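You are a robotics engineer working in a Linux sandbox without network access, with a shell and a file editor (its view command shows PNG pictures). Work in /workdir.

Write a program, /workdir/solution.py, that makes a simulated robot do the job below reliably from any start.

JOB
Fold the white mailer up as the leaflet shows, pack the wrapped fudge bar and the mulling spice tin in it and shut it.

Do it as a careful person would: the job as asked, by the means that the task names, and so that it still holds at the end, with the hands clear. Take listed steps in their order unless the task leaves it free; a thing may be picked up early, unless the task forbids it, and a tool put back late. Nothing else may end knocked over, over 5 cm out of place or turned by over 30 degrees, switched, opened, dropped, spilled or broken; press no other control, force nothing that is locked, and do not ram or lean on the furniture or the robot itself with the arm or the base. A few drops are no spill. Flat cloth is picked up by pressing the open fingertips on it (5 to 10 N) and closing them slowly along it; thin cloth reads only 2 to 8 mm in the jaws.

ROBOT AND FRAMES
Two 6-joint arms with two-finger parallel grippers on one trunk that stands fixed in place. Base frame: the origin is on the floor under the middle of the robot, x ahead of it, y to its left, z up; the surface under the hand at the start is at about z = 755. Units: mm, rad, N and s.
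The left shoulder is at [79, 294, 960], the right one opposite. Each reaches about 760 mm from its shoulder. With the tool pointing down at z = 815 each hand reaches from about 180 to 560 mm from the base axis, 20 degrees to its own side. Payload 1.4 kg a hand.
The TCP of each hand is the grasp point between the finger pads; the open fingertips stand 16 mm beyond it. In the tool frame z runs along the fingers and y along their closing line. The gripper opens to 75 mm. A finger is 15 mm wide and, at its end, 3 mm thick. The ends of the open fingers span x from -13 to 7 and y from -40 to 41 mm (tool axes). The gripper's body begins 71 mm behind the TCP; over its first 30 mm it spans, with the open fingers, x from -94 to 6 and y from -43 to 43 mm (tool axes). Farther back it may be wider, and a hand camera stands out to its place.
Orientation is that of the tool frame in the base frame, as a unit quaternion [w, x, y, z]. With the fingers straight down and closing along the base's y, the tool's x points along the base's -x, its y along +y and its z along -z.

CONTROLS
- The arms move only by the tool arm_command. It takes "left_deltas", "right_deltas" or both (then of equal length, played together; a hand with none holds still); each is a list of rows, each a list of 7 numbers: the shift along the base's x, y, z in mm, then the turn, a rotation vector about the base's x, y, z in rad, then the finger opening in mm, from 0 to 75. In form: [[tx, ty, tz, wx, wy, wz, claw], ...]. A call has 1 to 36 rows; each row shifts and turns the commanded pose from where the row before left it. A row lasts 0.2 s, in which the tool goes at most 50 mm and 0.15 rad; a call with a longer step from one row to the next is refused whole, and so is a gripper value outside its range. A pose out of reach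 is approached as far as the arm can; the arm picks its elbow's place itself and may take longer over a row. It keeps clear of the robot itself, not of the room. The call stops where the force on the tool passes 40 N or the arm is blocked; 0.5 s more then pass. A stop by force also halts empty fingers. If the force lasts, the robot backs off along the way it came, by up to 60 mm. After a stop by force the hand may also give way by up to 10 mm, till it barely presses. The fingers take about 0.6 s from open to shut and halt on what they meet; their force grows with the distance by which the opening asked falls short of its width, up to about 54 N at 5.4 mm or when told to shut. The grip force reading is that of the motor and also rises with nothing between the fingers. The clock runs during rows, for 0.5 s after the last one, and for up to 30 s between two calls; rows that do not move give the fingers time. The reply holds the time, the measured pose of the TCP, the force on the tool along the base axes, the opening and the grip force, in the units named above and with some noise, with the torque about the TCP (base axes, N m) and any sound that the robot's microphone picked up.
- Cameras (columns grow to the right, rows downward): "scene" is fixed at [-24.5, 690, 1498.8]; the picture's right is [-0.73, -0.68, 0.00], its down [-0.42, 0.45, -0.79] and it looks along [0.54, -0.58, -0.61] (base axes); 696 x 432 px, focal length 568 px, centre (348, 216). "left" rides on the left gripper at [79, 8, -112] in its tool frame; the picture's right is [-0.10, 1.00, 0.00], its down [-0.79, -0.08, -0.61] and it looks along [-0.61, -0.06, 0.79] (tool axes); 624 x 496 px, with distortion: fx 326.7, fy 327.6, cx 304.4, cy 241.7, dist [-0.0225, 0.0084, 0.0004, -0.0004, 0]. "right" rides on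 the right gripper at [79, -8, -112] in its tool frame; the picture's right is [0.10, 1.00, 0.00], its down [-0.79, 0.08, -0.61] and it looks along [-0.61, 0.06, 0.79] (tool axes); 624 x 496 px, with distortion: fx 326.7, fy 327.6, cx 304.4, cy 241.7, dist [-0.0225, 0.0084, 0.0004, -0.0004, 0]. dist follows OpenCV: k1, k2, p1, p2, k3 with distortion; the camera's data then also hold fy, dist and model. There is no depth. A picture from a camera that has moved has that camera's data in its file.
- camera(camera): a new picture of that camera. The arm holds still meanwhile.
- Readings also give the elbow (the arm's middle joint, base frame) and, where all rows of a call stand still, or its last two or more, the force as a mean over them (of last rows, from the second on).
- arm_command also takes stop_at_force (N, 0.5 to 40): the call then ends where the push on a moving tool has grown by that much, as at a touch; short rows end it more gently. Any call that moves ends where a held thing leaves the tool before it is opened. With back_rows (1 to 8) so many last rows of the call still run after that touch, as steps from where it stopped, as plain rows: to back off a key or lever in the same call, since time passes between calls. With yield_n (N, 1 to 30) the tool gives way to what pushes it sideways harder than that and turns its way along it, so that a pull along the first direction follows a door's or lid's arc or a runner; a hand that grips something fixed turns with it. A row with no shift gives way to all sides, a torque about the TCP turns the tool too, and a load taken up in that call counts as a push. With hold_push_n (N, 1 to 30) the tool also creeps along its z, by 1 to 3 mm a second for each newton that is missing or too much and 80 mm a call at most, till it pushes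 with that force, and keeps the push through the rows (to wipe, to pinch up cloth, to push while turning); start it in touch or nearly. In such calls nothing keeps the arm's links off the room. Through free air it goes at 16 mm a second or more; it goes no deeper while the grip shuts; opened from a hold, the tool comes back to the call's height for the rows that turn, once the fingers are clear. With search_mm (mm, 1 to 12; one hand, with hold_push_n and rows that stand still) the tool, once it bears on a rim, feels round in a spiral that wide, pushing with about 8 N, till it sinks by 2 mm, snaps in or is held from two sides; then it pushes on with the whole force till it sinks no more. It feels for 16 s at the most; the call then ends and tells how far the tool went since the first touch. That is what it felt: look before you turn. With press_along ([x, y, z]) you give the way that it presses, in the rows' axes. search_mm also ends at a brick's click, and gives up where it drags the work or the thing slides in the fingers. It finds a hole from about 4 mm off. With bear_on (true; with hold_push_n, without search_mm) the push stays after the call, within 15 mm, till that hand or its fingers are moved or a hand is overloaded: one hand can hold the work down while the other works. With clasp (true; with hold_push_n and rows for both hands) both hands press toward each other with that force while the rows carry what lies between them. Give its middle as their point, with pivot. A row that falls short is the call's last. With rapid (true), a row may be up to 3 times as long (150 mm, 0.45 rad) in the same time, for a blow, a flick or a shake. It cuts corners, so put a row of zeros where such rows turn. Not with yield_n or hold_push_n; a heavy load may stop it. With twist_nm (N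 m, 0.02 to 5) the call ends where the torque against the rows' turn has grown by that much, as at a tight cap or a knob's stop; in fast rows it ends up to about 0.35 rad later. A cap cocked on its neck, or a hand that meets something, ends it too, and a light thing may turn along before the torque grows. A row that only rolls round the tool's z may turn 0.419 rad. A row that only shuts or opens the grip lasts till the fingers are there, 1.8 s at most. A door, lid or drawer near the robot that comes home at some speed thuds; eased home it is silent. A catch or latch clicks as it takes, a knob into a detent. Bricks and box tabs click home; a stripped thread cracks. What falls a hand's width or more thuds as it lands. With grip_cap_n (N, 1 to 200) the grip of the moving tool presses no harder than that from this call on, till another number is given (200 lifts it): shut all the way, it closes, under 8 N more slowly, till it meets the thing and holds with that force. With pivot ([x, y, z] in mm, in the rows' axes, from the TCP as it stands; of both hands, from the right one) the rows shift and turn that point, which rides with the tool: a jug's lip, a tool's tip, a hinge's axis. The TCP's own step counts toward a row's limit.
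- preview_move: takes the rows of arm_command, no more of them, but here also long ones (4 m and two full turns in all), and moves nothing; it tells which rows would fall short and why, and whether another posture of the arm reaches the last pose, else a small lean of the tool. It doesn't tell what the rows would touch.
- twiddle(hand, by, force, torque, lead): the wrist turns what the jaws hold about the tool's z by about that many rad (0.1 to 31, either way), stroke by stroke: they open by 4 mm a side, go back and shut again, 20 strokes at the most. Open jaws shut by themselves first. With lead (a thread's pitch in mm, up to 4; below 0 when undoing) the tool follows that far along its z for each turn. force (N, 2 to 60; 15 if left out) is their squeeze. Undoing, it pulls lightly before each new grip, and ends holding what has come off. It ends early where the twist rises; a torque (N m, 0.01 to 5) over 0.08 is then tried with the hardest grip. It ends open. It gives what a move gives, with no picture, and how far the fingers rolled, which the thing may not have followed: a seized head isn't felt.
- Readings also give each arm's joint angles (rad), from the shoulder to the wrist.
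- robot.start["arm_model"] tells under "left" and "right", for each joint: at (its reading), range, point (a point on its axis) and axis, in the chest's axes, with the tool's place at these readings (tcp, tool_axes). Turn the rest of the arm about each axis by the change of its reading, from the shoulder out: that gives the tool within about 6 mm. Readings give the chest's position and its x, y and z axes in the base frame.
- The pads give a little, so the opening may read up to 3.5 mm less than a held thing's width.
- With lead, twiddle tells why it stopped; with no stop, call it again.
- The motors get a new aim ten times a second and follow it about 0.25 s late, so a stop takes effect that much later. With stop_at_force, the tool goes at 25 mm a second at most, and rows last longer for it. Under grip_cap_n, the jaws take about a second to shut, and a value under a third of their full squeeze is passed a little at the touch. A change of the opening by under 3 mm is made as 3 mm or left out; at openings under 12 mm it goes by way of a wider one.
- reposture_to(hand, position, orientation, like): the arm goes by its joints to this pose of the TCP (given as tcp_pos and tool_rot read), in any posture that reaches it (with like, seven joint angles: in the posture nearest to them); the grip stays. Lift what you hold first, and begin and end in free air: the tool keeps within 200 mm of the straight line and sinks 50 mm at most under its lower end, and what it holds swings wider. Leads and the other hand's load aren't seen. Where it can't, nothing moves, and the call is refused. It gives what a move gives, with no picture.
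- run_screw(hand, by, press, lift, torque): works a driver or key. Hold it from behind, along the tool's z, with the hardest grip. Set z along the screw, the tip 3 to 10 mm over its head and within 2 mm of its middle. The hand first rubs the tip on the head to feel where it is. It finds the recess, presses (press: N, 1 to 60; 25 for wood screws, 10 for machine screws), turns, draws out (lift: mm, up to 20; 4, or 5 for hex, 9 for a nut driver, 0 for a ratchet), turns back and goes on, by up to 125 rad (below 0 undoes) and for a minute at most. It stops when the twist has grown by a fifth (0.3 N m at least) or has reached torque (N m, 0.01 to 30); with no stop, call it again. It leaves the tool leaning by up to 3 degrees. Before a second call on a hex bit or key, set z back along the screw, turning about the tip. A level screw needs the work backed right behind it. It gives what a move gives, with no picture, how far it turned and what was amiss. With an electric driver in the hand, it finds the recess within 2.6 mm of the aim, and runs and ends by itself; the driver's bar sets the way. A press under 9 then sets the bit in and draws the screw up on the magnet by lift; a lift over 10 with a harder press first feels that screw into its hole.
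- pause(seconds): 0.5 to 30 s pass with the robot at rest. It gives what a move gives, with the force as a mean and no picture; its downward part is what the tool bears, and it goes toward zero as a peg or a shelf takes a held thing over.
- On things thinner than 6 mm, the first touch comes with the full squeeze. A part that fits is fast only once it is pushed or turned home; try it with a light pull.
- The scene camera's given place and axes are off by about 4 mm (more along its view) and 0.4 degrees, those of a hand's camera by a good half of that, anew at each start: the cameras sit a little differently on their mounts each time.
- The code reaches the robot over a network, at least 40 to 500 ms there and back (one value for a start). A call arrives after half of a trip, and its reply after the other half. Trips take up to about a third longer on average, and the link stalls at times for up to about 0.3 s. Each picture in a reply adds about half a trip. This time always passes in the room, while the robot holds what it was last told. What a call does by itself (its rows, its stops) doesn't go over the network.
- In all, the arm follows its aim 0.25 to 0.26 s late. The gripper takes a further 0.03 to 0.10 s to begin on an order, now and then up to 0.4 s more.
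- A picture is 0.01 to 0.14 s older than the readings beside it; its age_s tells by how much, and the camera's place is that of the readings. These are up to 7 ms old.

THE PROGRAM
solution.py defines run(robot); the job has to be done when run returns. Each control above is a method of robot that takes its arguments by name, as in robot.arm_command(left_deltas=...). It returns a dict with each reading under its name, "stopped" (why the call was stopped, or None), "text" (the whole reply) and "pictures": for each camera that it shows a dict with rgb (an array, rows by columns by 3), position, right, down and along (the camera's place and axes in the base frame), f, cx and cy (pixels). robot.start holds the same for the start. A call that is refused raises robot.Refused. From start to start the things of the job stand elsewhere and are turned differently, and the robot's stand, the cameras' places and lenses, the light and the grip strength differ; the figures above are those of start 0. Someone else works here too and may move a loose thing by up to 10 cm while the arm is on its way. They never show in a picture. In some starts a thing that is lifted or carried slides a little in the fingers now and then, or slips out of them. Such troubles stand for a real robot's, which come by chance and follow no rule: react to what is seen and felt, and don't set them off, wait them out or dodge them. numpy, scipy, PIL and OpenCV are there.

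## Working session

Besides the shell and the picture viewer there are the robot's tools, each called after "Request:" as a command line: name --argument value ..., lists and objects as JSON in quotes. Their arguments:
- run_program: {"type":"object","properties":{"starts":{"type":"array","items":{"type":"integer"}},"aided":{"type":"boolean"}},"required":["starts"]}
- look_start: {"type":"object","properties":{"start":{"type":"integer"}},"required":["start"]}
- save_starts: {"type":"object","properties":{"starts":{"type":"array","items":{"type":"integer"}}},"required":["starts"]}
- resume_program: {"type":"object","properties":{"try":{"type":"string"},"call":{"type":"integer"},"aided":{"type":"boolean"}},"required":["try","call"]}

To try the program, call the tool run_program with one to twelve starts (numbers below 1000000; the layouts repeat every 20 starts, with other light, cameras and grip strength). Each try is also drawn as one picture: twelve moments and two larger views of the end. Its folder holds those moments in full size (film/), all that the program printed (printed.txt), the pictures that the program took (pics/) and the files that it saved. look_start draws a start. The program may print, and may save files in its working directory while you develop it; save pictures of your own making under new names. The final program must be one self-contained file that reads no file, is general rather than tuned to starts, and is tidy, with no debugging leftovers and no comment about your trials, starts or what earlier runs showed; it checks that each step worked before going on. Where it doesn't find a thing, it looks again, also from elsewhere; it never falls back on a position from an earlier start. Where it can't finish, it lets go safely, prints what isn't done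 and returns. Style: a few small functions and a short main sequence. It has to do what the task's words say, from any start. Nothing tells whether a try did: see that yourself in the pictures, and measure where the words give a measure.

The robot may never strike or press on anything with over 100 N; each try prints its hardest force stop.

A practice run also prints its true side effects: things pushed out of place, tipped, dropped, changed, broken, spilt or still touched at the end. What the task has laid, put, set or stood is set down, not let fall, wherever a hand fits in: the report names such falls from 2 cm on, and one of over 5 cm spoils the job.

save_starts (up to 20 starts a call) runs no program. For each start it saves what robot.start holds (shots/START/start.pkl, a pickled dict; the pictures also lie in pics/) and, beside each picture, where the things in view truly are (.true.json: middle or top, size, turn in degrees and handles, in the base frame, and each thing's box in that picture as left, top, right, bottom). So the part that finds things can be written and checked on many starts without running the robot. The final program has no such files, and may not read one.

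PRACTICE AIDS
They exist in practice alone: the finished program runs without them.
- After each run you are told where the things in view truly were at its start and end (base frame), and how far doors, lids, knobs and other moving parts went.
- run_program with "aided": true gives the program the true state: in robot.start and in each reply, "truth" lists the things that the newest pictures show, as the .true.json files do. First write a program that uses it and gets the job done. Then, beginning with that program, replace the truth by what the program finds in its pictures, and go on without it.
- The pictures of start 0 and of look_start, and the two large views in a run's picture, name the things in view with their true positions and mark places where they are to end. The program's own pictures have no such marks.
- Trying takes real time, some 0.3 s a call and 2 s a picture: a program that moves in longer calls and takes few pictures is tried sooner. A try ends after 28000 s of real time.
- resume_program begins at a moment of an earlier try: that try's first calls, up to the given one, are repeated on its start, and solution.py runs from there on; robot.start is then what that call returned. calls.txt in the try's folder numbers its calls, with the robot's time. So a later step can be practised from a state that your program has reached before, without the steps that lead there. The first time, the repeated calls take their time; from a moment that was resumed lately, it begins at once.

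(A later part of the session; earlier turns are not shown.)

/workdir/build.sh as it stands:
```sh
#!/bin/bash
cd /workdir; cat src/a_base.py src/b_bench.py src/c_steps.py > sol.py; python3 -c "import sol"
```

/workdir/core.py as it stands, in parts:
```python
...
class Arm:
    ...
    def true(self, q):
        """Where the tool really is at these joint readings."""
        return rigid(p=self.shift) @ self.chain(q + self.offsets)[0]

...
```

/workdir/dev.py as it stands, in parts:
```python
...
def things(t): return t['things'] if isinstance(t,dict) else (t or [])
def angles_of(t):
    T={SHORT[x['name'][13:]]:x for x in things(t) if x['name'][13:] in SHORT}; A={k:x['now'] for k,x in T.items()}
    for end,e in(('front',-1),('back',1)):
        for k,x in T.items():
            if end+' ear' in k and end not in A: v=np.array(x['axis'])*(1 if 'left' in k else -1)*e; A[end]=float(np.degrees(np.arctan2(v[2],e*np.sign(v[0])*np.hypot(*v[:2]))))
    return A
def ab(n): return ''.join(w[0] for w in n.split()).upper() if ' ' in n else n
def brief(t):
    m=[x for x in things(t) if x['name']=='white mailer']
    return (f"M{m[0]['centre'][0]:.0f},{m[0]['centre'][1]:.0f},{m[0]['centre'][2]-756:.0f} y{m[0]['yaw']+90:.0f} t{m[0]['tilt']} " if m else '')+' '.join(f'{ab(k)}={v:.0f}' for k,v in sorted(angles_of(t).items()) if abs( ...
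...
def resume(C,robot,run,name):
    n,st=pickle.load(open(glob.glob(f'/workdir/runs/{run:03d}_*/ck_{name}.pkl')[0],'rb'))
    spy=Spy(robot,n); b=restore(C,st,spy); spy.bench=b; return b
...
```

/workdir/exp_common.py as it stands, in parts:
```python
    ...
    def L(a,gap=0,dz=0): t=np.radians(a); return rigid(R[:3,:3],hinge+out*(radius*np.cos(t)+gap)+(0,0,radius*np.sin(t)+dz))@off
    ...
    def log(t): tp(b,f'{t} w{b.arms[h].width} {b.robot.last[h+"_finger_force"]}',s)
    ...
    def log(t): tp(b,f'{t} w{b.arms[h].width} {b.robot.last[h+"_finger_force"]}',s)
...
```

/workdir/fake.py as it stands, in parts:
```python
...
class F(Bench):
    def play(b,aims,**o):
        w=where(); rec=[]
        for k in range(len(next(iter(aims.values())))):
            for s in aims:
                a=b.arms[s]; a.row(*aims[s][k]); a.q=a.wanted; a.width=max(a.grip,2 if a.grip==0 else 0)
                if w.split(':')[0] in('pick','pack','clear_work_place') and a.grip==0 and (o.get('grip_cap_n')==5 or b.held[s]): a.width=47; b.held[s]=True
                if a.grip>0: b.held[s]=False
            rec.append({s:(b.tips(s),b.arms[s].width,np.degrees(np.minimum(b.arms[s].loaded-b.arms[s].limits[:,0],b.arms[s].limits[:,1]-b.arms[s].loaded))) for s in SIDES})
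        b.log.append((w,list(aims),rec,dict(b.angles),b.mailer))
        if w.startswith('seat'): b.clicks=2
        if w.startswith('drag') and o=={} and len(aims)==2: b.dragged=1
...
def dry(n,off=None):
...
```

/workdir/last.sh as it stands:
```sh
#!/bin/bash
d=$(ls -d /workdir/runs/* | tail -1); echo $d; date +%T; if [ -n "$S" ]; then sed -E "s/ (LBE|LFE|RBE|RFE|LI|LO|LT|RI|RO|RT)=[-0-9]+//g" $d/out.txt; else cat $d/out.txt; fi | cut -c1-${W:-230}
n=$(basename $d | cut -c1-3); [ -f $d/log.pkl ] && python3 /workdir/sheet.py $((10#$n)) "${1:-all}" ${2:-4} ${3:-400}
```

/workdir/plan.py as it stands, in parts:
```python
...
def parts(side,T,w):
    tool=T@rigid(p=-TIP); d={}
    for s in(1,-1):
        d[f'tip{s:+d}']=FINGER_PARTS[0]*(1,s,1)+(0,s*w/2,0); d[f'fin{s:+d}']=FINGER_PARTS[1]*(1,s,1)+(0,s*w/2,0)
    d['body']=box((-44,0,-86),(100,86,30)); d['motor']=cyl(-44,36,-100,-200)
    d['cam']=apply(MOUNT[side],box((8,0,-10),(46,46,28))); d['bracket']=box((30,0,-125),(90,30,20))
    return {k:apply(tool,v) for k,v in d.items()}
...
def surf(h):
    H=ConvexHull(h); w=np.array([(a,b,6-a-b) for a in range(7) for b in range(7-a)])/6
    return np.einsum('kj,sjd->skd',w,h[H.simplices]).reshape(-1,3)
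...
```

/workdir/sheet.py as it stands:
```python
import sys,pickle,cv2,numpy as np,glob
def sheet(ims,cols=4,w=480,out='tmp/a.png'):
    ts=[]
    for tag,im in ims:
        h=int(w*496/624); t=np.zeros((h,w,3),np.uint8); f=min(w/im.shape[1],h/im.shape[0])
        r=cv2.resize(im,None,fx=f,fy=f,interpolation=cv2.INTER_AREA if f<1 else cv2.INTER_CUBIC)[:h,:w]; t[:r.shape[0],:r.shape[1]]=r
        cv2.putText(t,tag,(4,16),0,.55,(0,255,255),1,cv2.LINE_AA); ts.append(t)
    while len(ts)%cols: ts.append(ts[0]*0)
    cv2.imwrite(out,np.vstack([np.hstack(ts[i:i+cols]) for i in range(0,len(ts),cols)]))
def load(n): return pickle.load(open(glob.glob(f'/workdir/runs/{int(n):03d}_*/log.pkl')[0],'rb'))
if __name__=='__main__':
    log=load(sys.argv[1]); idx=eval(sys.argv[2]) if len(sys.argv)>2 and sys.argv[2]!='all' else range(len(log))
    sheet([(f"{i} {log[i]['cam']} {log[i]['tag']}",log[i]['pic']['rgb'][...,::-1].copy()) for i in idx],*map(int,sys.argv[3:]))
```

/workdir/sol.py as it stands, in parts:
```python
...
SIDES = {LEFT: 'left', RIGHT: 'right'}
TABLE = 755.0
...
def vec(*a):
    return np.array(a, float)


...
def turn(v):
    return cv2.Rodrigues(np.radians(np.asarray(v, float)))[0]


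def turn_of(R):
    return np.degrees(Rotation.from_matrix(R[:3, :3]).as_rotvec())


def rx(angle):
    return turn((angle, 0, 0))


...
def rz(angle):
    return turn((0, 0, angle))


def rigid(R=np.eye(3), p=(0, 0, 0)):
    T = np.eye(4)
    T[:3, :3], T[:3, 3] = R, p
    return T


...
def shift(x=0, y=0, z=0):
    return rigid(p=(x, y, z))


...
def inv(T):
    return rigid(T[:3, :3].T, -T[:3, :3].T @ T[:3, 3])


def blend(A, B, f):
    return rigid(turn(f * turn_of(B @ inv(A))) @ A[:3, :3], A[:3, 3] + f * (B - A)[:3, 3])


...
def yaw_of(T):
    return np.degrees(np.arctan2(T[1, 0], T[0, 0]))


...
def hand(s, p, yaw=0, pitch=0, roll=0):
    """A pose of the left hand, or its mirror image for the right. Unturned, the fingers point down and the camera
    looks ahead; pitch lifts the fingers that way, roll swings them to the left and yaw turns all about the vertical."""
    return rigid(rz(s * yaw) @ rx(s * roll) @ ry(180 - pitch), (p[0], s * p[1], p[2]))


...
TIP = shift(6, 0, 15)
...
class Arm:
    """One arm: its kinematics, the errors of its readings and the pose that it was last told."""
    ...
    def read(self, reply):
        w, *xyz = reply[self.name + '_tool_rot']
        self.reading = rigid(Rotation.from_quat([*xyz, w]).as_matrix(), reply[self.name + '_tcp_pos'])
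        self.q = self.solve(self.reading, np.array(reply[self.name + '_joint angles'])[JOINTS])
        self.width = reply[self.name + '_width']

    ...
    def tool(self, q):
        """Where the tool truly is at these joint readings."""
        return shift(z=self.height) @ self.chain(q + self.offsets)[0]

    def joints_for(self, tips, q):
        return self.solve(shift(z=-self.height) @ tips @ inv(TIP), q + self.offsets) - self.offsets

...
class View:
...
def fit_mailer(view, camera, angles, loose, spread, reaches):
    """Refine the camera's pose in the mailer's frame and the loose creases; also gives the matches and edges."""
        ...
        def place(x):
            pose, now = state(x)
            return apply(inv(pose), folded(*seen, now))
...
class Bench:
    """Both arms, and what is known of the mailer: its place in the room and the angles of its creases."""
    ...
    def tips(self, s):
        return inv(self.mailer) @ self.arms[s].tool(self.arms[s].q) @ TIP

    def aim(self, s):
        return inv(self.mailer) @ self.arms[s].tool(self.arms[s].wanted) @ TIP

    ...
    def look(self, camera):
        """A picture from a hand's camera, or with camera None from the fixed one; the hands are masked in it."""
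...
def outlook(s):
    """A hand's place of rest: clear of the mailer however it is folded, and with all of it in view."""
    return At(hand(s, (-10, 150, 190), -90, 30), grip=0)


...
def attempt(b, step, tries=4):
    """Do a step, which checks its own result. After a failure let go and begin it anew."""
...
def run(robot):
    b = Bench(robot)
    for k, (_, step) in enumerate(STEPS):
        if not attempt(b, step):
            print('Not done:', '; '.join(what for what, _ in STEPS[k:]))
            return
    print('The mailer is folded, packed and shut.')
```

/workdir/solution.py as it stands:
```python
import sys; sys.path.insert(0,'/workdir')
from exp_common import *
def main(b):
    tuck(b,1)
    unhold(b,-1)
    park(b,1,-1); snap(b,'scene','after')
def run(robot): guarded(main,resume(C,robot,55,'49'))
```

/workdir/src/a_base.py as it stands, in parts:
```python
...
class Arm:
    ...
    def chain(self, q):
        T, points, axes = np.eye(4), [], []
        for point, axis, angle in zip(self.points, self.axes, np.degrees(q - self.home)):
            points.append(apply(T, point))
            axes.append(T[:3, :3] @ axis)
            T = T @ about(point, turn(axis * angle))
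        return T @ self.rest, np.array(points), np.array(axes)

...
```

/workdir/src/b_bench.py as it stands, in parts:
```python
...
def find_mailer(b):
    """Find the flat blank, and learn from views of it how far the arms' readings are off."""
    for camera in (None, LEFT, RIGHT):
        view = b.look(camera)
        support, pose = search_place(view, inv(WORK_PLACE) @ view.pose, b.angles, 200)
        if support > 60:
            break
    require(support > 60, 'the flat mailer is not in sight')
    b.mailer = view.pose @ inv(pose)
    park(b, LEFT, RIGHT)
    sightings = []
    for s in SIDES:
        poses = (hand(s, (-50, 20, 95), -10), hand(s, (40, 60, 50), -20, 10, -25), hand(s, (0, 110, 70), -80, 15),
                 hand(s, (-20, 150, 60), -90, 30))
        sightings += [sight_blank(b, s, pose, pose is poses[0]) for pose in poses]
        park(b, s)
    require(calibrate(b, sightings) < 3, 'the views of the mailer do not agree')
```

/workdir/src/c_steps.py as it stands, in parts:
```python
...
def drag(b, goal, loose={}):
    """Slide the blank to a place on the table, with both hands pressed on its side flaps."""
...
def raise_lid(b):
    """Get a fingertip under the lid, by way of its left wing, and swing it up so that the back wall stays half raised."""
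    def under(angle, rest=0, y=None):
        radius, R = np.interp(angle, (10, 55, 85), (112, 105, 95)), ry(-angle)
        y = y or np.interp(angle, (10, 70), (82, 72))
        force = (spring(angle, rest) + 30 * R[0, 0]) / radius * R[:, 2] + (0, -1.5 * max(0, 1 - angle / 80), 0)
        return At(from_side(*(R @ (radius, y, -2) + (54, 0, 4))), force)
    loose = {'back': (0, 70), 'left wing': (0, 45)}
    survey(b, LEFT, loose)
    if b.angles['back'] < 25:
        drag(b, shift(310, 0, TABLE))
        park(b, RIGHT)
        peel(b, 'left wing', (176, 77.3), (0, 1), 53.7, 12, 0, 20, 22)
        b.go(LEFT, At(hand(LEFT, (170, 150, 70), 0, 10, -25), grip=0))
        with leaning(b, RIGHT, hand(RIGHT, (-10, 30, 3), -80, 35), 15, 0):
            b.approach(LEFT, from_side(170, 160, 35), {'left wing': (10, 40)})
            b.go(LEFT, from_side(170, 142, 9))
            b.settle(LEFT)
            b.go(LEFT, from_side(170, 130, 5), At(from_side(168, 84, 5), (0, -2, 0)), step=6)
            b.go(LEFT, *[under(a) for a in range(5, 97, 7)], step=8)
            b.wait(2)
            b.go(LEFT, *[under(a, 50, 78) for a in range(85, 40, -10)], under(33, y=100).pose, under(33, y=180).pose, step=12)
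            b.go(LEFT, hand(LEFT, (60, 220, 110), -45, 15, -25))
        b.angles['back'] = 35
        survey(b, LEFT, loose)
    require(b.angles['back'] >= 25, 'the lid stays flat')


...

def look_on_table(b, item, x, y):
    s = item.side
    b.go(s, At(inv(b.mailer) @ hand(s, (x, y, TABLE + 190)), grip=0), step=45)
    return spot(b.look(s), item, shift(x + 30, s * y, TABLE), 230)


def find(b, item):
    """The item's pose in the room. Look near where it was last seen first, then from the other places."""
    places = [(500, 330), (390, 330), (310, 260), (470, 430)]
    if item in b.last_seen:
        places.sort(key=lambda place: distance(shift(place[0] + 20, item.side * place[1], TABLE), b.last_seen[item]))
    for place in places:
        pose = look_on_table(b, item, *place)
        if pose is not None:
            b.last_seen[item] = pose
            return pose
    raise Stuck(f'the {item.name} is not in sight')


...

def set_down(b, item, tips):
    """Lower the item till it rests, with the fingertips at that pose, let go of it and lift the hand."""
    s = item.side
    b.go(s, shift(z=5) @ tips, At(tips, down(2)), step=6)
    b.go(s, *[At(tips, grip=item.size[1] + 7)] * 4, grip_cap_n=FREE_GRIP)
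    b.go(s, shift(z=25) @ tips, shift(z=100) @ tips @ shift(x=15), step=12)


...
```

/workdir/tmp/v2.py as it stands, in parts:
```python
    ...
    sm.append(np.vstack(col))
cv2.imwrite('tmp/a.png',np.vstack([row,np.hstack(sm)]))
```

```bash
cd /workdir && cat > tmp/reach.py <<'E'
import sys,pickle; sys.path.insert(0,'/workdir')
from sol import *
np.set_printoptions(precision=0,suppress=True,linewidth=200)
ST=pickle.load(open('/workdir/shots/1/start.pkl','rb'))
def marg(s,T):
    a=Arm(s,ST); q=a.q; cur=a.tool(q)@TIP
    try:
        for f in np.linspace(.1,1,10): q=a.joints_for(blend(cur,T,f),q)
    except Stuck: return 'xx'
    m=np.degrees(np.minimum(q-a.limits[:,0],a.limits[:,1]-q)); return f'J{m.argmin()+1}:{m.min():.0f}'
if __name__=='__main__':
    print('look')
    for p in((500,330,190),(460,330,170),(430,330,190),(390,330,190),(310,260,190),(440,430,170)):
        print(p,[marg(1,hand(1,(p[0],p[1],TABLE+p[2]),0,pi)) for pi in(0,10,20,30)])
    print('calib')
    for m in((425,130),(425,80),(375,130),(275,-70),(275,80)):
        for s in(1,-1):
            print(m,s,[marg(s,shift(*m,TABLE)@P) for P in(hand(s,(-50,20,95),-10),hand(s,(-50,20,95),-25,12),hand(s,(40,60,50),-20,10,-25),hand(s,(0,110,70),-80,15),hand(s,(-20,150,60),-90,30),outlook(s).pose)])
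    print('peel')
    for m in((310,0),(310,30),(295,30),(295,0)):
        print(m,[marg(1,shift(*m,TABLE)@rigid(rx(a),(176,92,15))@hand(1,(0,0,0),0,pi)) for pi in(20,28) for a in(0,38)])
E
python3 tmp/reach.py
```

```text
look
(500, 330, 190) ['xx', 'J4:10', 'J4:29', 'J4:46']
(460, 330, 170) ['J4:6', 'J4:22', 'J4:38', 'J4:53']
(430, 330, 190) ['J4:7', 'J4:21', 'J4:35', 'J4:49']
(390, 330, 190) ['J4:12', 'J4:24', 'J4:37', 'J4:49']
(310, 260, 190) ['J4:17', 'J4:26', 'J4:35', 'J4:44']
(440, 430, 170) ['J4:6', 'J4:22', 'J4:36', 'J4:51']
calib
(425, 130) 1 ['J4:30', 'J4:46', 'J4:38', 'J4:43', 'J6:23', 'J4:11']
(425, 130) -1 ['xx', 'J4:9', 'J4:30', 'J4:34', 'J4:56', 'J4:28']
(425, 80) 1 ['J4:27', 'J4:44', 'J4:40', 'J4:44', 'J6:32', 'J4:16']
(425, 80) -1 ['xx', 'J4:27', 'J4:38', 'J4:39', 'J4:56', 'J4:27']
(375, 130) 1 ['J4:35', 'J4:49', 'J4:46', 'J4:47', 'J6:22', 'J4:13']
(375, 130) -1 ['xx', 'J4:24', 'J4:46', 'J4:41', 'J4:63', 'J4:34']
(275, -70) 1 ['J4:27', 'J4:40', 'J4:65', 'J4:55', 'J3:36', 'J4:38']
(275, -70) -1 ['J4:38', 'J3:48', 'J3:51', 'J3:39', 'J3:28', 'J4:20']
(275, 80) 1 ['J4:38', 'J3:47', 'J3:50', 'J3:38', 'J3:28', 'J4:19']
(275, 80) -1 ['J4:26', 'J4:39', 'J4:65', 'J4:54', 'J3:38', 'J4:39']
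peel
(310, 0) ['J4:56', 'J4:8', 'J4:70', 'J4:31']
(310, 30) ['J4:59', 'J4:22', 'J4:73', 'J4:40']
(295, 30) ['J4:61', 'J4:24', 'J3:71', 'J4:41']
(295, 0) ['J4:58', 'J4:14', 'J4:72', 'J4:33']
```

```bash
cd /workdir && python3 - <<'E'
import re
def sub(f,a,b):
    t=open(f).read(); assert t.count(a)==1,(f,a,t.count(a)); open(f,'w').write(t.replace(a,b))
sub('src/b_bench.py',"hand(s, (-50, 20, 95), -10)","hand(s, (-50, 40, 95), -25, 12)")
sub('src/c_steps.py',"hand(s, (x, y, TABLE + 190)), grip=0)","hand(s, (x, y, TABLE + 180), pitch=10), grip=0)")
sub('src/c_steps.py',"shift(x + 30, s * y, TABLE), 230)","shift(x + 60, s * y, TABLE), 230)")
sub('src/c_steps.py',"[(500, 330), (390, 330), (310, 260), (470, 430)]","[(450, 330), (350, 330), (280, 260), (440, 440)]")
sub('src/c_steps.py',"shift(place[0] + 20,","shift(place[0] + 40,")
sub('src/c_steps.py',"drag(b, shift(310, 0, TABLE))","drag(b, shift(312, 30, TABLE))")
E
./build.sh; cat > tmp/swept.py <<'E'
import sys; sys.path.insert(0,'/workdir')
import fake,plan,cv2
from sol import *
b=fake.dry(1)
H=np.full((700,1200),999.)
for w,ss,rec,A,M in b.log:
    if w.split(':')[0] in('pick','pack','clear_work_place','set_down','look_on_table','sb','?'): continue
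    for r in rec:
        for s in ss:
            for k,h in plan.parts(SIDES[s],M@r[s][0],r[s][1]).items():
                if h[:,2].min()>TABLE+40: continue
                for p in plan.surf(h):
                    if p[2]<TABLE+40: i,j=int(p[0]),int(600-p[1]); H[max(i-3,0):i+4,j-3:j+4]=np.minimum(H[max(i-3,0):i+4,j-3:j+4],p[2]-TABLE)
im=np.full((700,1200,3),255,'u1'); im[H<40]=(200,255,200); im[H<30]=(0,220,255); im[H<22]=(0,0,255)
for y in range(-500,501,100): cv2.line(im,(600-y,0),(600-y,700),(128,128,128),1); 
for x in range(0,700,100): cv2.line(im,(0,x),(1200,x),(128,128,128),1)
im=im[::-1].copy()
for y in range(-500,501,100): cv2.putText(im,str(y),(600-y,20),0,.5,(0,0,0))
for x in range(100,700,100): cv2.putText(im,str(x),(100,700-x),0,.5,(0,0,0))
cv2.imwrite('tmp/a.png',im[:560,90:1110])
E
python3 tmp/swept.py; python3 fake.py r 0 1 2 5 10 18 | cut -c1-400
```

```text
start 0 calls 286 rows 1834
  limits
start 1 calls 286 rows 1808
  limits
start 2 calls 295 rows 1875
  limits; find_mailer:743R J4:4
start 5 calls 286 rows 1836
  limits
10 STUCK pack the spice tin the right hand cannot reach [ 580. -204.  862.] ['pack:1176', 'go:570']
start 10 calls 280 rows 1780
  limits
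start 18 calls 295 rows 1897
  limits
```

View /workdir/tmp/a.png

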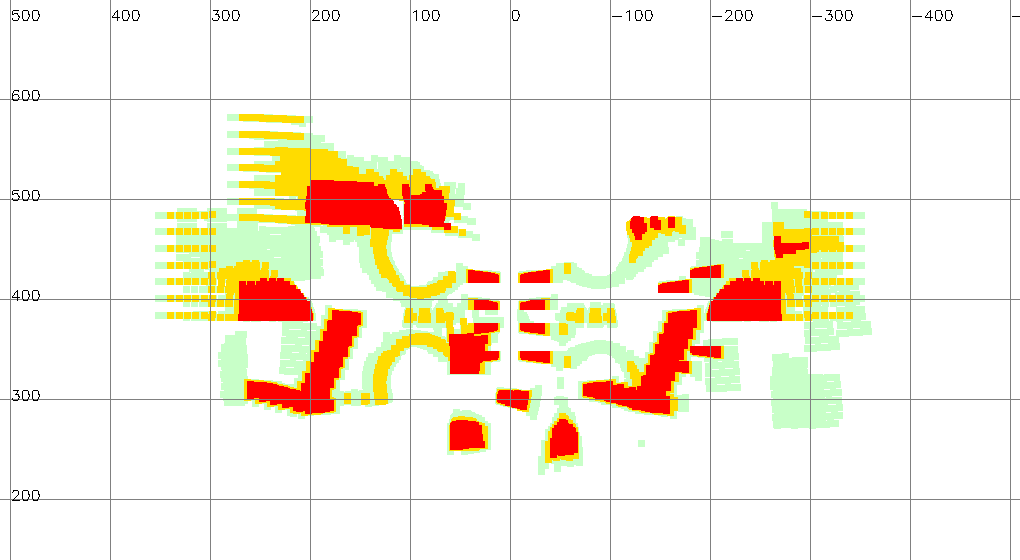

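```bash
cd /workdir && cat > devrun.py <<'E'
"""Development wrapper round sol.py: logs estimates against the truth, keeps pictures and checkpoints."""
import sys,pickle,glob,copy,traceback,inspect,time
sys.path.insert(0,'/workdir')
import numpy as np, sol
from dev import things,angles_of,ab,brief
np.set_printoptions(precision=0,suppress=True,linewidth=200)
def where():
    f=inspect.currentframe()
    while f:
        if f.f_code.co_filename.endswith('sol.py') and f.f_code.co_name not in('go','move','play','grip','approach','park','survey','look','sight','settle','wait'): return f'{f.f_code.co_name}:{f.f_lineno}'
        f=f.f_back
def state(b): return copy.deepcopy({k:v for k,v in b.__dict__.items() if k!='robot'})
class Spy:
    def __init__(s,robot,n=0): s._r=robot; s.start=robot.start; s.Refused=robot.Refused; s.n=n; s.log=[]; s.calls=[]; s.last=robot.start; s.truth=robot.start.get('truth'); s.bench=None
    def __getattr__(s,name):
        def f(**kw):
            r=getattr(s._r,name)(**kw); s.n+=1; w=where()
            if r.get('truth'): s.truth=r['truth']
            if name=='camera':
                p=r['pictures'][kw['camera']]
                s.log.append(dict(tag=f'{s.n} {w}',cam=kw['camera'],pic=p,truth=r.get('truth'),state=state(s.bench)))
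            else:
                s.last=r; s.calls.append(dict(n=s.n,at=w,kw=kw,reply={k:v for k,v in r.items() if k not in('pictures',)}))
                if r.get('stopped'): print('  STOP',s.n,w,r['stopped'][:90])
                for l in r['text'].split('\n'):
                    if any(k in l.lower() for k in('heard','short','reach')): print('  TEXT',s.n,w,l[-100:])
            return r
        return f
FIT=[]
def hook():
    fit,sight,spot,hear,cal=sol.fit_mailer,sol.Bench.sight,sol.spot,sol.Bench.hear,sol.calibrate
    def fit2(*a,**k): r=fit(*a,**k); FIT.append(f'{r[2]}/{r[3]}'); return r
    def sight2(b,s,loose,*a,**k):
        del FIT[:]; old=b.mailer
        try: return sight(b,s,loose,*a,**k)
        finally:
            t=b.robot.truth; A=angles_of(t); m=[x for x in things(t) if x['name']=='white mailer']; L=b.robot.log[-1]; L.update(loose=loose,after=state(b))
            d=sol.inv(old)@b.mailer
            e=f"err{b.mailer[0,3]-m[0]['centre'][0]:.0f},{b.mailer[1,3]-m[0]['centre'][1]:.0f},{sol.yaw_of(b.mailer)-m[0]['yaw']-90:.0f}" if m else ''
            off=[k for k in sol.PANELS if k in loose or (k in A and abs(A[k]-b.angles[k])>12)]
            print(f" #{len(b.robot.log)-1} {b.robot.n} {where()} {'LR'[s<0]} {' '.join(FIT)} M{b.mailer[0,3]:.0f},{b.mailer[1,3]:.0f},{sol.yaw_of(b.mailer):.0f} d{d[0,3]:.0f},{d[1,3]:.0f} {e} h{b.arms[s].height:.0f}",*[f"{ab(k)}{'=' if k in loose else '!'}{b.angles[k]:.0f}"+(f'/{A[k]:.0f}' if k in A else '') for k in off])
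    def spot2(view,item,*a,**k):
        r=spot(view,item,*a,**k); b=B[0]; T=[x for x in things(b.robot.truth) if item.name in x['name']]; b.robot.log[-1].update(spot=(item.name,a,r,view.pose))
        print(f" #{len(b.robot.log)-1} {b.robot.n} {where()} {item.name}",None if r is None else f'{r[:3,3]} y{sol.yaw_of(r):.0f}','true',*[f"{np.array(x['centre'])} y{x['yaw']} t{x.get('tilt')}" for x in T]); return r
    def hear2(b,r):
        hear(b,r); c=b.robot.calls[-1]; c.update(tips={s:b.tips(s) for s in sol.SIDES},aim={s:b.aim(s) for s in sol.SIDES},push={s:b.arms[s].push for s in sol.SIDES})
    def cal2(b,s): r=cal(b,s); print(' calib',*FIT,f'rms {r:.2f}',np.degrees([a.offsets for a in b.arms.values()]).round(1).tolist(),b.mailer[:2,3]); return r
    sol.fit_mailer,sol.Bench.sight,sol.spot,sol.Bench.hear,sol.calibrate=fit2,sight2,spot2,hear2,cal2
B=[]
def main(robot,resume=None,until=99,tries=None):
    """resume: (run, step number)"""
    out=sys.stdout; sys.stdout=open('out.txt','w',buffering=1); hook(); first=0; t0=time.time()
    if resume:
        n,st=pickle.load(open(glob.glob(f'/workdir/runs/{resume[0]:03d}_*/ck_{resume[1]}.pkl')[0],'rb')); first=resume[1]
        b=sol.Bench.__new__(sol.Bench); b.__dict__.update(st); b.robot=spy=Spy(robot,n)
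    else: spy=Spy(robot); b=sol.Bench(spy)
    spy.bench=b; B.append(b); res='all done'
    try:
        for k,(what,step) in list(enumerate(sol.STEPS))[first:until+1]:
            pickle.dump((spy.n,state(b)),open(f'ck_{k}.pkl','wb')); print(f"STEP {k} {what} call {spy.n} t{spy.last['time_s']:.0f} real{time.time()-t0:.0f}")
            if not sol.attempt(b,step,**({'tries':tries} if tries else {})): res=f'FAILED {k} {what}'; break
        else: pickle.dump((spy.n,state(b)),open(f'ck_{k+1}.pkl','wb'))
    except Exception: traceback.print_exc(file=sys.stdout); res='CRASH'
    print('END',res,spy.n,brief(spy.truth)); pickle.dump(spy.log,open('log.pkl','wb')); pickle.dump(spy.calls,open('calls.pkl','wb')); sys.stdout=out; print(res)
E
cat > mk.sh <<'E'
#!/bin/bash
# mk.sh "kwargs": dev solution.py round the current sol.py
cd /workdir; ./build.sh; printf "import sys\nsys.path.insert(0,'/workdir')\nimport devrun\ndef run(robot): devrun.main(robot,$1)\n" > solution.py
E
chmod +x mk.sh; ./mk.sh "tries=1"; python3 - <<'E'
import cv2,numpy as np,json
ims=[cv2.imread(f'/workdir/shots/{n}/pics/000_scene.png') for n in(17,2)]
cv2.imwrite('/workdir/tmp/a.png',np.hstack(ims))
from dev import things
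for n in (17,2):
    T={}
    for c in('scene','left','right'):
        for t in things(json.load(open(f'/workdir/shots/{n}/pics/000_{c}.true.json'))): T[t['name']]=t
    for k,t in T.items():
        if not k.startswith('white mailer '): print(n,k,t.get('centre',t.get('top')),t.get('size'))
E
df -h /workdir | tail -1
```

```text
17 white mailer [375.0, 130.0, 756.0] [176.0, 108.0, 3.0]
17 wrapped fudge bar [461.0, 478.0, 764.0] [92.0, 46.0, 18.0]
17 mulling spice tin [527.0, -219.0, 764.0] [81.0, 49.0, 18.0]
2 white mailer [275.0, -70.0, 756.0] [176.0, 108.0, 3.0]
2 wrapped fudge bar [381.0, 311.0, 764.0] [92.0, 46.0, 18.0]
2 mulling spice tin [403.0, -379.0, 764.0] [81.0, 49.0, 18.0]
/dev/vda        252G  2.2G   79G   3% /
```

View /workdir/tmp/a.png

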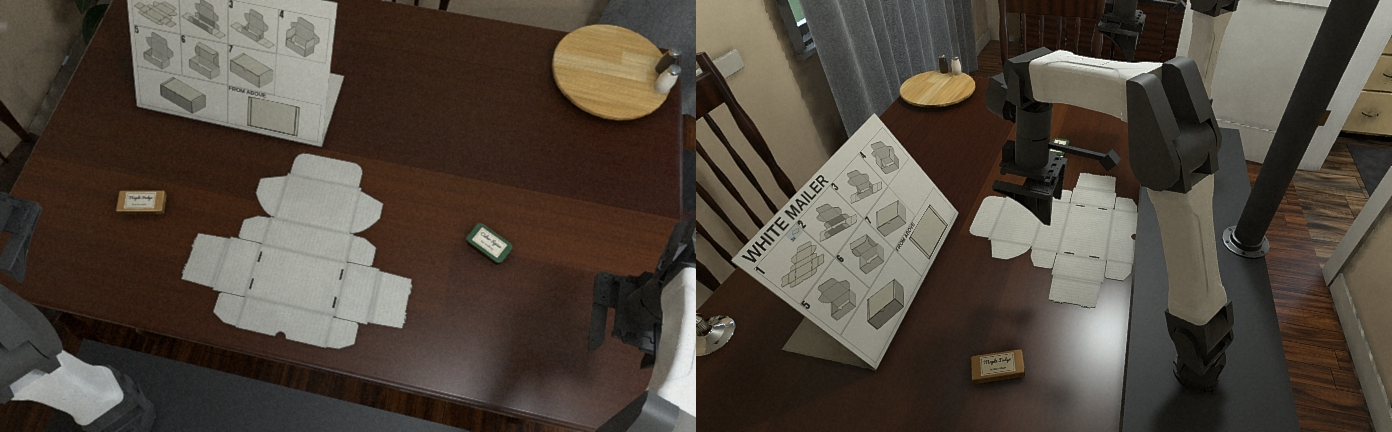

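Request:
run_program --starts '[1]' --aided true

```text
start 1: the program ran to its end; ended at 235 s after 154 calls; force stops 0; side effects: none; picture: runs/058_start1/film.png
truly, at the start (base frame, mm): white mailer middle [325.0, 80.0, 756.0], turned -90.0 degrees; wrapped fudge bar middle [493.0, 380.0, 764.0], turned 13.0 degrees; white mailer inside top [329.0, 80.0, 758.0], turned -90.0 degrees; mulling spice tin middle [490.0, -304.0, 764.0], turned -168.0 degrees; white mailer left inner wall middle [325.0, 266.0, 756.0], turned to 0.0 degrees (shut 90.0, open 0.0); white mailer left wall top middle [325.0, 233.0, 756.0], turned to 0.0 degrees (shut 90.0, open 0.0); white mailer right inner wall middle [325.0, -106.0, 756.0], turned to 0.0 degrees (shut 90.0, open 0.0); white mailer left front ear middle [242.0, 189.0, 756.0], turned to -0.0 degrees (shut 90.0, open 0.0); white mailer left outer wall middle [325.0, 199.0, 756.0], turned to -0.0 degrees (shut 90.0, open 0.0); white mailer right wall top middle [325.0, -73.0, 756.0], turned to 0.0 degrees (shut 90.0, open 0.0); white mailer left back ear middle [408.0, 189.0, 756.0], turned to 0.0 degrees (shut 90.0, open 0.0); white mailer right outer wall middle [325.0, -39.0, 756.0], turned to -0.0 degrees (shut 90.0, open 0.0)
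truly, at the end (base frame, mm): white mailer middle [382.0, -16.0, 757.0], turned -89.0 degrees; wrapped fudge bar middle [493.0, 380.0, 764.0], turned 13.0 degrees; white mailer inside top [386.0, -16.0, 758.0], turned -89.0 degrees; mulling spice tin middle [485.0, -368.0, 764.0], turned -168.0 degrees; white mailer left lid wing middle [514.0, 83.0, 839.0], turned to 25.2 degrees (shut 90.0, open 0.0); white mailer left wall top middle [381.0, 137.0, 757.0], turned to -0.1 degrees (shut 90.0, open 0.0); white mailer left outer wall middle [381.0, 103.0, 757.0], turned to 0.0 degrees (shut 90.0, open 0.0); white mailer left back ear middle [457.0, 94.0, 776.0], turned to 0.3 degrees (shut 90.0, open 0.0); white mailer right wall top middle [384.0, -169.0, 757.0], turned to -0.2 degrees (shut 90.0, open 0.0); white mailer left inner wall middle [380.0, 170.0, 756.0], turned to 0.1 degrees (shut 90.0, open 0.0); white mailer right outer wall middle [384.0, -135.0, 757.0], turned to 0.0 degrees (shut 90.0, open 0.0); white mailer right inner wall middle [385.0, -202.0, 757.0], turned to 0.2 degrees (shut 90.0, open 0.0); white mailer right lid wing middle [522.0, -113.0, 832.0], turned to 0.1 degrees (shut 90.0, open 0.0); white mailer right back ear middle [459.0, -124.0, 776.0], turned to 0.0 degrees (shut 90.0, open 0.0); white mailer right front ear middle [301.0, -125.0, 757.0], turned to 0.0 degrees (shut 90.0, open 0.0); white mailer left front ear middle [298.0, 92.0, 757.0], turned to 0.1 degrees (shut 90.0, open 0.0)
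truly, parts that move: white mailer left inner wall turns from 90 (shut) to 0 (open) degrees: 0 at the start, 0 to 0.3 on the way, 0.1 at the end; white mailer left wall top turns from 90 (shut) to 0 (open) degrees: 0 at the start, -0.3 to 0 on the way, -0.1 at the end; white mailer right inner wall turns from 90 (shut) to 0 (open) degrees: 0 at the start, 0 to 0.2 on the way, 0.2 at the end; white mailer left front ear turns from 90 (shut) to 0 (open) degrees: -0 at the start, -0 to 0.1 on the way, 0.1 at the end; white mailer left outer wall turns from 90 (shut) to 0 (open) degrees: -0 at the start, -0 to 0.1 on the way, 0 at the end; white mailer right wall top turns from 90 (shut) to 0 (open) degrees: 0 at the start, -0.2 to 0 on the way, -0.2 at the end; white mailer left back ear turns from 90 (shut) to 0 (open) degrees: 0 at the start, 0 to 0.3 on the way, 0.3 at the end; white mailer right outer wall turns from 90 (shut) to 0 (open) degrees: -0 at the start, -0 to 0.1 on the way, 0 at the end
FAILED 4 fold the front wall up
```

```bash
cd /workdir && ./last.sh "range(9,34)" 5 320
```

```text
/workdir/runs/058_start1
00:16:14
STEP 0 find the mailer call 0 t0 real0
 calib 383/422 317/331 486/517 501/522 446/470 294/319 437/464 488/502 rms 1.03 [[-4.3, -0.8, 0.1, 2.9, -1.1, -2.3], [1.5, 1.2, -2.3, -0.3, -0.3, 3.5]] [324.  99.]
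STEP 1 find the fudge bar call 25 t45 real71
 #9 27 look_on_table:1080 fudge bar [466. 411. 760.] y16 true [493. 380. 764.] y13.0 t0
STEP 2 find the spice tin call 28 t54 real82
 #10 30 look_on_table:1080 spice tin [ 498. -289.  754.] y14 true [ 490. -304.  764.] y-168.0 t0
 #11 34 pick:1118 spice tin [ 505. -287.  753.] y14 true [ 490. -304.  764.] y-168.0 t0
 #12 36 pick:1118 spice tin [ 506. -285.  752.] y-166 true [ 490. -304.  764.] y-168.0 t0
STEP 3 raise the lid call 44 t81 real122
 #13 46 raise_lid:863 L 506/515 M325,100,2 d2,1 err0,20,2 h3 back=0/-0 LW=-0
 #14 49 drag:804 L 414/468 M325,100,2 d0,-0 err0,20,2 h2
 #15 51 drag:804 R 399/429 M323,98,2 d-3,-2 err-2,18,2 h1
 #16 57 drag:804 L 402/438 M328,45,1 d16,13 err6,21,3 h1
 #17 59 drag:804 L 425/479 M327,45,1 d-1,0 err5,21,3 h2
 #18 61 drag:804 R 393/427 M322,41,0 d-6,-4 err-0,17,2 h1
 #19 67 drag:804 L 410/444 M325,40,0 d13,10 err7,21,2 h1
 #20 69 drag:804 L 423/476 M324,40,0 d-1,0 err6,21,2 h2
 #21 71 drag:804 R 393/425 M319,36,-0 d-6,-4 err1,17,2 h1
 #22 74 peel:834 L 108/125 M317,38,0 d-1,2 err-1,19,2 h-0 LW=1/0
 #23 87 peel:846 L 113/132 M319,40,1 d2,2 err0,19,3 h-2 LW=14/14
 #24 92 raise_lid:870 L 198/206 M316,37,1 d-3,-2 err-3,16,3 h-5 LW=13/14
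 #25 104 raise_lid:879 L 498/546 M324,42,0 d8,5 err5,20,2 h2 back=46/46 LW=25/25
STEP 4 fold the front wall up call 104 t174 real280
 #26 106 fold_front:892 L 514/563 M325,43,1 d1,1 err6,21,3 h3 front=-0/-0 back=46/46
 #27 109 drag:804 L 326/400 M324,41,0 d-1,-2 err5,19,2 h2 back=46/46
 #28 111 drag:804 R 288/345 M320,38,0 d-3,-3 err1,16,2 h1 back=46/46
 #29 117 drag:804 L 331/403 M371,19,3 d-12,18 err8,24,2 h1 back=42/42
 #30 119 drag:804 L 342/410 M371,19,4 d-0,-0 err8,24,3 h1 back=42/42
 #31 121 drag:804 R 290/346 M364,12,3 d-8,-7 err1,17,2 h2 back=42/42
 #32 127 drag:804 L 339/412 M385,11,4 d0,11 err8,24,3 h1 back=42/42
 #33 129 drag:804 R 291/345 M378,5,4 d-8,-6 err1,18,3 h2 back=42/42
 #34 135 drag:804 L 347/415 M388,9,3 d3,9 err7,24,2 h1 back=42/42
 #35 137 drag:804 R 285/346 M381,3,3 d-7,-6 err0,18,2 h2 back=42/42
 #36 143 drag:804 L 351/415 M390,9,3 d6,9 err8,24,2 h1 back=42/42
 #37 145 drag:804 R 287/338 M383,2,3 d-8,-7 err1,17,2 h2 back=42/42
Trouble: the mailer does not slide
END FAILED 4 fold the front wall up 154 M382,-16,1 y1 t0 back=42 LW=25
```

```bash
cd /workdir && cat > tmp/off.py <<'E'
import sys,pickle,copy; sys.path.insert(0,'/workdir')
import sol
from sol import *
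from sheet import load
from dev import things,angles_of
np.set_printoptions(precision=1,suppress=True,linewidth=200)
class Rb:
    def __init__(s,L): s.L=L
    def camera(s,camera): return {'pictures':{camera:s.L['pic']}}
def bench(L,key='state'):
    b=Bench.__new__(Bench); b.__dict__.update(copy.deepcopy(L[key])); b.robot=Rb(L); return b
CAM={'left':1,'right':-1,'scene':None}
def true_mailer(t):
    T={x['name']:x for x in things(t)}; m=T['white mailer']; yaw=m['yaw']+90
    ax=[x['axis'] for k,x in T.items() if k.endswith('outer wall')]
    if ax: a=np.array(ax[0]); yaw=np.degrees(np.arctan(a[1]/a[0]))
    return rigid(rz(yaw),(*m['centre'][:2],TABLE))
def sightings(run):
    out=[]; log=load(run); fin=log[-1]['state']
    for i,L in enumerate(log):
        s=CAM[L['cam']]
        if not s or 'spot' in L and 'after' not in L: continue
        b=bench(L,'after' if 'after' in L else 'state'); b.arms[s].mount=fin['arms'][s].mount
        if 'after' not in L: b.mailer=log[9]['state']['mailer']; b.arms[s].offsets=fin['arms'][s].offsets
        v=b.look(s); cam,_,m,c=fit_mailer(v,inv(b.mailer)@v.pose,b.angles,{},vec(8,8,8,3,3,3),(12,8,5,3,2))
        try: out.append(dict(i=i,s=s,q=b.arms[s].q,cam=cam,M=true_mailer(L['truth']),m=m,c=c,arm=b.arms[s],tag=L['tag']))
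        except KeyError: pass
    return out
E
cat > tmp/t_cal.py <<'E'
from off import *
S=sightings(int(sys.argv[1])); pickle.dump(S,open('/workdir/tmp/S.pkl','wb'))
for s in(1,-1):
    D=[d for d in S if d['s']==s]; a=D[0]['arm']; a.height=0
    def res(x):
        a.offsets=np.radians(x[:6]); o=[]
        for d in D:
            told=a.tool(d['q'])@TIP; seen=d['M']@d['cam']@inv(a.mount)@(rigid(turn(x[6:9])) if len(x)>6 else np.eye(4))@TIP
            o.append(np.r_[(seen-told)[:3,3],turn_of(seen@inv(told))])
        return np.array(o)
    for n in(6,9):
        x=least_squares(lambda x:np.r_[(res(x)/[1,1,1,.35,.35,.35]).ravel(),x/4],np.zeros(n),loss='soft_l1').x; r=res(x)
        print(s,x,'rms',np.sqrt((r**2).mean(0)))
    for d,e in zip(D,r):
        if np.abs(e[:3]).max()>2: print('  ',d['i'],d['tag'],d['m'],e)
E
cd tmp && python3 t_cal.py 58
```

```text
1 [-0.6  0.7 -1.9  2.9 -1.1 -0.9] rms [4.7 2.4 1.  0.2 0.1 0.2]
1 [-0.4  0.2 -1.2  2.8 -1.3 -5.   0.2 -0.2  4.2] rms [5.7 1.4 0.9 0.2 0.2 0.2]
   1 4 sight_blank:725 409 [ 9.5  0.7 -1.6  0.2 -0.2  0.1]
   2 6 sight_blank:725 317 [ 9.2  0.6  0.4  0.3 -0.3  0.2]
   22 74 peel:834 109 [11.   3.9  0.4  0.  -0.2 -0. ]
   23 87 peel:846 114 [11.2  1.8 -1.3  0.  -0.2 -0.6]
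   24 92 raise_lid:870 195 [15.1  0.2 -2.2 -0.1 -0.3 -0.1]
   30 119 drag:804 341 [-2.  -0.7  0.3  0.2 -0.1  0. ]
-1 [-0.5 -1.9  1.5 -1.3 -0.2  3.7] rms [2.5 1.1 2.5 0.1 0.2 0.2]
-1 [-0.5 -1.9  1.5 -1.2 -0.3  2.6 -0.3 -0.  -1.2] rms [2.3 1.2 2.5 0.1 0.2 0.2]
   5 15 sight_blank:725 446 [-5.4  1.  -4.5  0.2  0.  -0.1]
   6 19 sight_blank:725 295 [-4.3 -2.4 -6.  -0.  -0.1 -0.1]
   7 22 sight_blank:725 436 [-2.1  0.9 -3.1  0.1  0.3 -0.1]
```

```bash
cd /workdir/tmp && cat > t_cal2.py <<'E'
from off import *
S=pickle.load(open('/workdir/tmp/S.pkl','rb'))
for s in(1,-1):
    D=[d for d in S if d['s']==s]; a=D[0]['arm']; a.height=0
    keep=[]; 
    for d in D:
        if all(np.abs(d['q']-k['q']).max()>.08 for k in keep): keep.append(d)
    D=keep
    def res(x):
        a.offsets=np.radians(x[:6]); o=[]
        for d in D:
            told=rigid(turn(x[12:15]),x[6:9])@a.tool(d['q'])@rigid(turn(x[15:18]),x[9:12])@TIP; seen=d['M']@d['cam']@inv(a.mount)@TIP
            o.append(np.r_[(seen-told)[:3,3],turn_of(seen@inv(told))])
        return np.array(o)
    for name,idx in(('joints',[]),('base',[6,7,8]),('tool',[9,10,11]),('both',[6,7,8,9,10,11]),('base6',[6,7,8,12,13,14]),('tool6',[9,10,11,15,16,17]),('all',list(range(6,18)))):
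        idx=list(range(6))+idx
        def full(y): x=np.zeros(18); x[idx]=y; return x
        y=least_squares(lambda y:np.r_[(res(full(y))/[1,1,1,.35,.35,.35]).ravel(),y/10],np.zeros(len(idx))).x; r=res(full(y))
        print(s,len(D),name,y,'rms',np.sqrt((r**2).mean(0)))
    print(a.mount[:3,3]-CAMERA_MOUNT[s][:3,3])
E
python3 t_cal2.py
```

```text
1 12 joints [-0.9  0.9 -2.2  2.8 -1.3 -1.1] rms [5.  2.8 1.2 0.3 0.2 0.2]
1 12 base [-1.8 -0.4  0.1  2.4 -1.2 -2.   8.  -8.1  2.4] rms [4.  1.3 2.  0.2 0.2 0.3]
1 12 tool [-1.4  0.5 -1.5  2.8 -1.  -1.7 -7.  -0.5  1.7] rms [2.2 1.7 0.9 0.2 0.2 0.2]
1 12 both [-0.2 -0.1  0.4  1.3 -1.  -0.5  6.9  6.4  2.1 -9.  -0.3  0.3] rms [1.1 0.7 0.7 0.2 0.2 0.1]
1 12 base6 [-2.6 -0.7  0.2  2.3 -1.3 -1.9  0.1 -2.4  1.7  0.3  0.2 -0.9] rms [4.  1.3 2.  0.2 0.2 0.3]
1 12 tool6 [-1.4  0.4 -1.3  2.6 -0.9 -0.8 -7.1  0.1  1.7  0.3  0.   0.8] rms [2.2 1.6 0.8 0.3 0.2 0.2]
1 12 all [-2.8  0.6  0.3  1.4 -1.1 -0.1  3.2  8.4  0.8 -9.3 -0.2 -0.8 -0.1 -0.6 -2.7 -0.2  0.   0.2] rms [1.  0.8 0.7 0.1 0.2 0.1]
[ 3.7 -1.3  0.3]
-1 7 joints [-0.3 -1.7  1.6 -1.4 -0.1  3.8] rms [2.5 1.4 2.5 0.2 0.2 0.2]
-1 7 base [ -0.4   1.2  -1.1  -1.7  -0.2   3.8 -10.1  -7.8   5.4] rms [0.9 1.4 0.7 0.1 0.2 0.2]
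-1 7 tool [  0.6  -0.7   2.9  -4.1   0.    4.8  -0.5  -4.5 -11.1] rms [0.6 1.2 1.1 0.2 0.2 0.1]
-1 7 both [-0.1  0.7  0.6 -3.  -0.1  4.2 -8.7 -5.   7.3 -0.2 -3.8 -2. ] rms [0.4 0.3 0.6 0.1 0.2 0.1]
-1 7 base6 [-1.   1.8 -1.5 -1.1 -0.7  3.9  2.  -8.   2.   0.1 -1.   0.6] rms [0.9 1.1 0.7 0.2 0.2 0.1]
-1 7 tool6 [  0.5  -0.5   2.6  -3.8  -0.2   1.6  -0.2  -1.9 -11.2   0.4  -0.1   3.1] rms [0.5 1.2 1.  0.1 0.2 0.1]
-1 7 all [  1.1   0.3   0.6  -2.7  -0.6   1.5   1.3 -10.1   4.    0.2  -1.6  -2.   -0.4  -0.2  -1.3   0.1  -0.1   2.7] rms [0.4 0.2 0.3 0.1 0.1 0.1]
[-0.5  1.3  0.9]
```

```bash
cd /workdir/tmp && cat > t_cal3.py <<'E'
from off import *
import glob
S=pickle.load(open('/workdir/tmp/S.pkl','rb'))
for s in(1,-1):
    D=[d for d in S if d['s']==s]; a=D[0]['arm']; keep=[]
    for d in D:
        if all(np.abs(d['q']-k['q']).max()>.08 for k in keep): keep.append(d)
    for d in keep:
        told=a.chain(d['q'])[0]; seen=d['M']@d['cam']@inv(a.mount)
        print(s,d['i'],np.degrees(d['q']).round(),told[:3,3].round(),'dp',(seen-told)[:3,3],'in tool',(inv(told)@seen)[:3,3],'dr tool',turn_of(inv(told)@seen))
n,st=pickle.load(open(glob.glob('/workdir/runs/057_*/ck_end.pkl')[0],'rb'))
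for h,a in st['arms'].items(): print(h,{k:(np.degrees(v) if k=='offsets' else v[:3,3] if k=='mount' else v) for k,v in a.items() if k in('mount','offsets','height','shift')}, list(a)[:30] if h=='left' else '')
print([ (a.mount[:3,3]) for a in load(58)[-1]['state']['arms'].values()])
E
python3 t_cal3.py
```

```text
1 1 [ 39.   6. 124.  38.  93.  13.] [278. 124. 864.] dp [6.6 5.6 2.6] in tool [-4.1  7.9 -1.8] dr tool [0.3 2.  0.4]
1 2 [ 14.  28. 112.  32.  65.  -2.] [371. 149. 818.] dp [7.2 3.8 4.4] in tool [-6.5  3.6 -5.4] dr tool [ 0.7  1.3 -0.4]
1 3 [ 22.   9. 127.  36.  78. -57.] [326. 193. 841.] dp [ 1.1 -0.6  2.9] in tool [-1.5  1.  -2.6] dr tool [ 1.9 -0.1 -0.2]
1 4 [  4.   5. 136.  36.  60. -85.] [306. 236. 829.] dp [ 0.  -2.9  6.6] in tool [-5.8  0.  -4.2] dr tool [ 1.3 -1.  -0.5]
1 13 [  5.  -5. 115.  66.  61. -84.] [315. 235. 957.] dp [-0.4 -3.3  6.2] in tool [-5.9 -0.3 -3.8] dr tool [ 1.3 -1.1 -0.5]
1 14 [  6.   5. 136.  35.  69. -83.] [310. 255. 825.] dp [-0.3 -3.3  5.1] in tool [-4.9 -0.2 -3.6] dr tool [ 1.4 -1.  -0.3]
1 16 [ 22.   5. 136.  30.  70. -69.] [302. 182. 829.] dp [-1.8 -1.1  3.6] in tool [-2.5 -1.7 -2.9] dr tool [ 1.7 -0.3 -0.2]
1 22 [24. 42. 89. 27. 94. 22.] [496. 105. 805.] dp [7.  9.4 2.4] in tool [-7.4  9.4 -0.4] dr tool [0.1 2.  0.5]
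1 24 [-1. 63. 65. 54. 39. -5.] [494. 181. 793.] dp [13.3  3.5  3. ] in tool [-13.2   0.3  -4.8] dr tool [ 1.2  0.7 -0.5]
1 25 [ 19.  -6. 114.  60.  62. -70.] [308. 171. 962.] dp [-1.5 -0.4  4.3] in tool [-2.5 -1.4 -3.6] dr tool [ 1.3 -0.5 -0.6]
1 29 [ 23.  19. 118.  33.  70. -68.] [368. 149. 827.] dp [-2.2 -0.1  4. ] in tool [-1.7 -2.1 -3.7] dr tool [ 1.5 -0.1 -0.4]
1 30 [ 22.  14. 124.  31.  71. -65.] [347. 167. 829.] dp [-2.4 -0.6  3.8] in tool [-1.9 -2.3 -3.4] dr tool [ 1.5 -0.1 -0.2]
-1 5 [57. 32. 88. 49. 96. 31.] [278.  44. 866.] dp [-4.1  1.2  2.2] in tool [ 2.7  2.9 -2.8] dr tool [-0.9 -1.2  4.5]
-1 6 [36. 40. 93. 30. 69. 21.] [369.  17. 817.] dp [-2.5 -2.6  3.2] in tool [ 2.6 -0.1 -4.1] dr tool [-0.5 -1.6  3.7]
-1 7 [ 46.  27. 103.  38.  82. -33.] [327. -25. 840.] dp [-2.4 -0.5  3. ] in tool [ 0.2  2.3 -3.1] dr tool [ 0.7 -1.6  4.1]
-1 8 [ 37.  13. 127.  20.  66. -49.] [304. -70. 831.] dp [-3.1 -1.6  5.5] in tool [-1.3  3.1 -5.5] dr tool [ 1.1 -1.1  3.4]
-1 15 [ 37.  17. 121.  30.  73. -55.] [316. -88. 829.] dp [-2.2 -1.7  4.6] in tool [-0.3  2.3 -4.9] dr tool [ 1.4 -1.1  3.8]
-1 18 [ 29.  11. 128.  31.  71. -62.] [ 312. -141.  829.] dp [-0.8 -2.1  5.1] in tool [ 0.1  0.9 -5.5] dr tool [ 1.6 -1.1  3.6]
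-1 31 [ 20.  19. 118.  38.  69. -74.] [ 363. -166.  830.] dp [-0.9 -2.8  5.4] in tool [ 0.5  1.1 -6.1] dr tool [ 1.9 -0.8  3.5]
left {'offsets': array([-2.4, -0.5,  0.5,  1.7, -0.9, -1. ]), 'shift': array([-2., -1., -5.]), 'mount': array([  76.1,    7.1, -113.2])} ['side', 'sign', 'home', 'limits', 'points', 'axes', 'rest', 'offsets', 'shift', 'mount', 'lag', 'reading', 'q', 'width', 'force', 'grip', 'told', 'aim', 'push', 'wanted', 'loaded', 'rising', 'unsure']
right {'offsets': array([ 1.1, -0.6,  0.9, -2. , -0.2,  3.7]), 'shift': array([ 1.8, -1.5,  0.8]), 'mount': array([  77.9,  -10.4, -113.1])} 
[array([  83.2,    6.6, -111.9]), array([  78.8,   -6.3, -110.6])]
```

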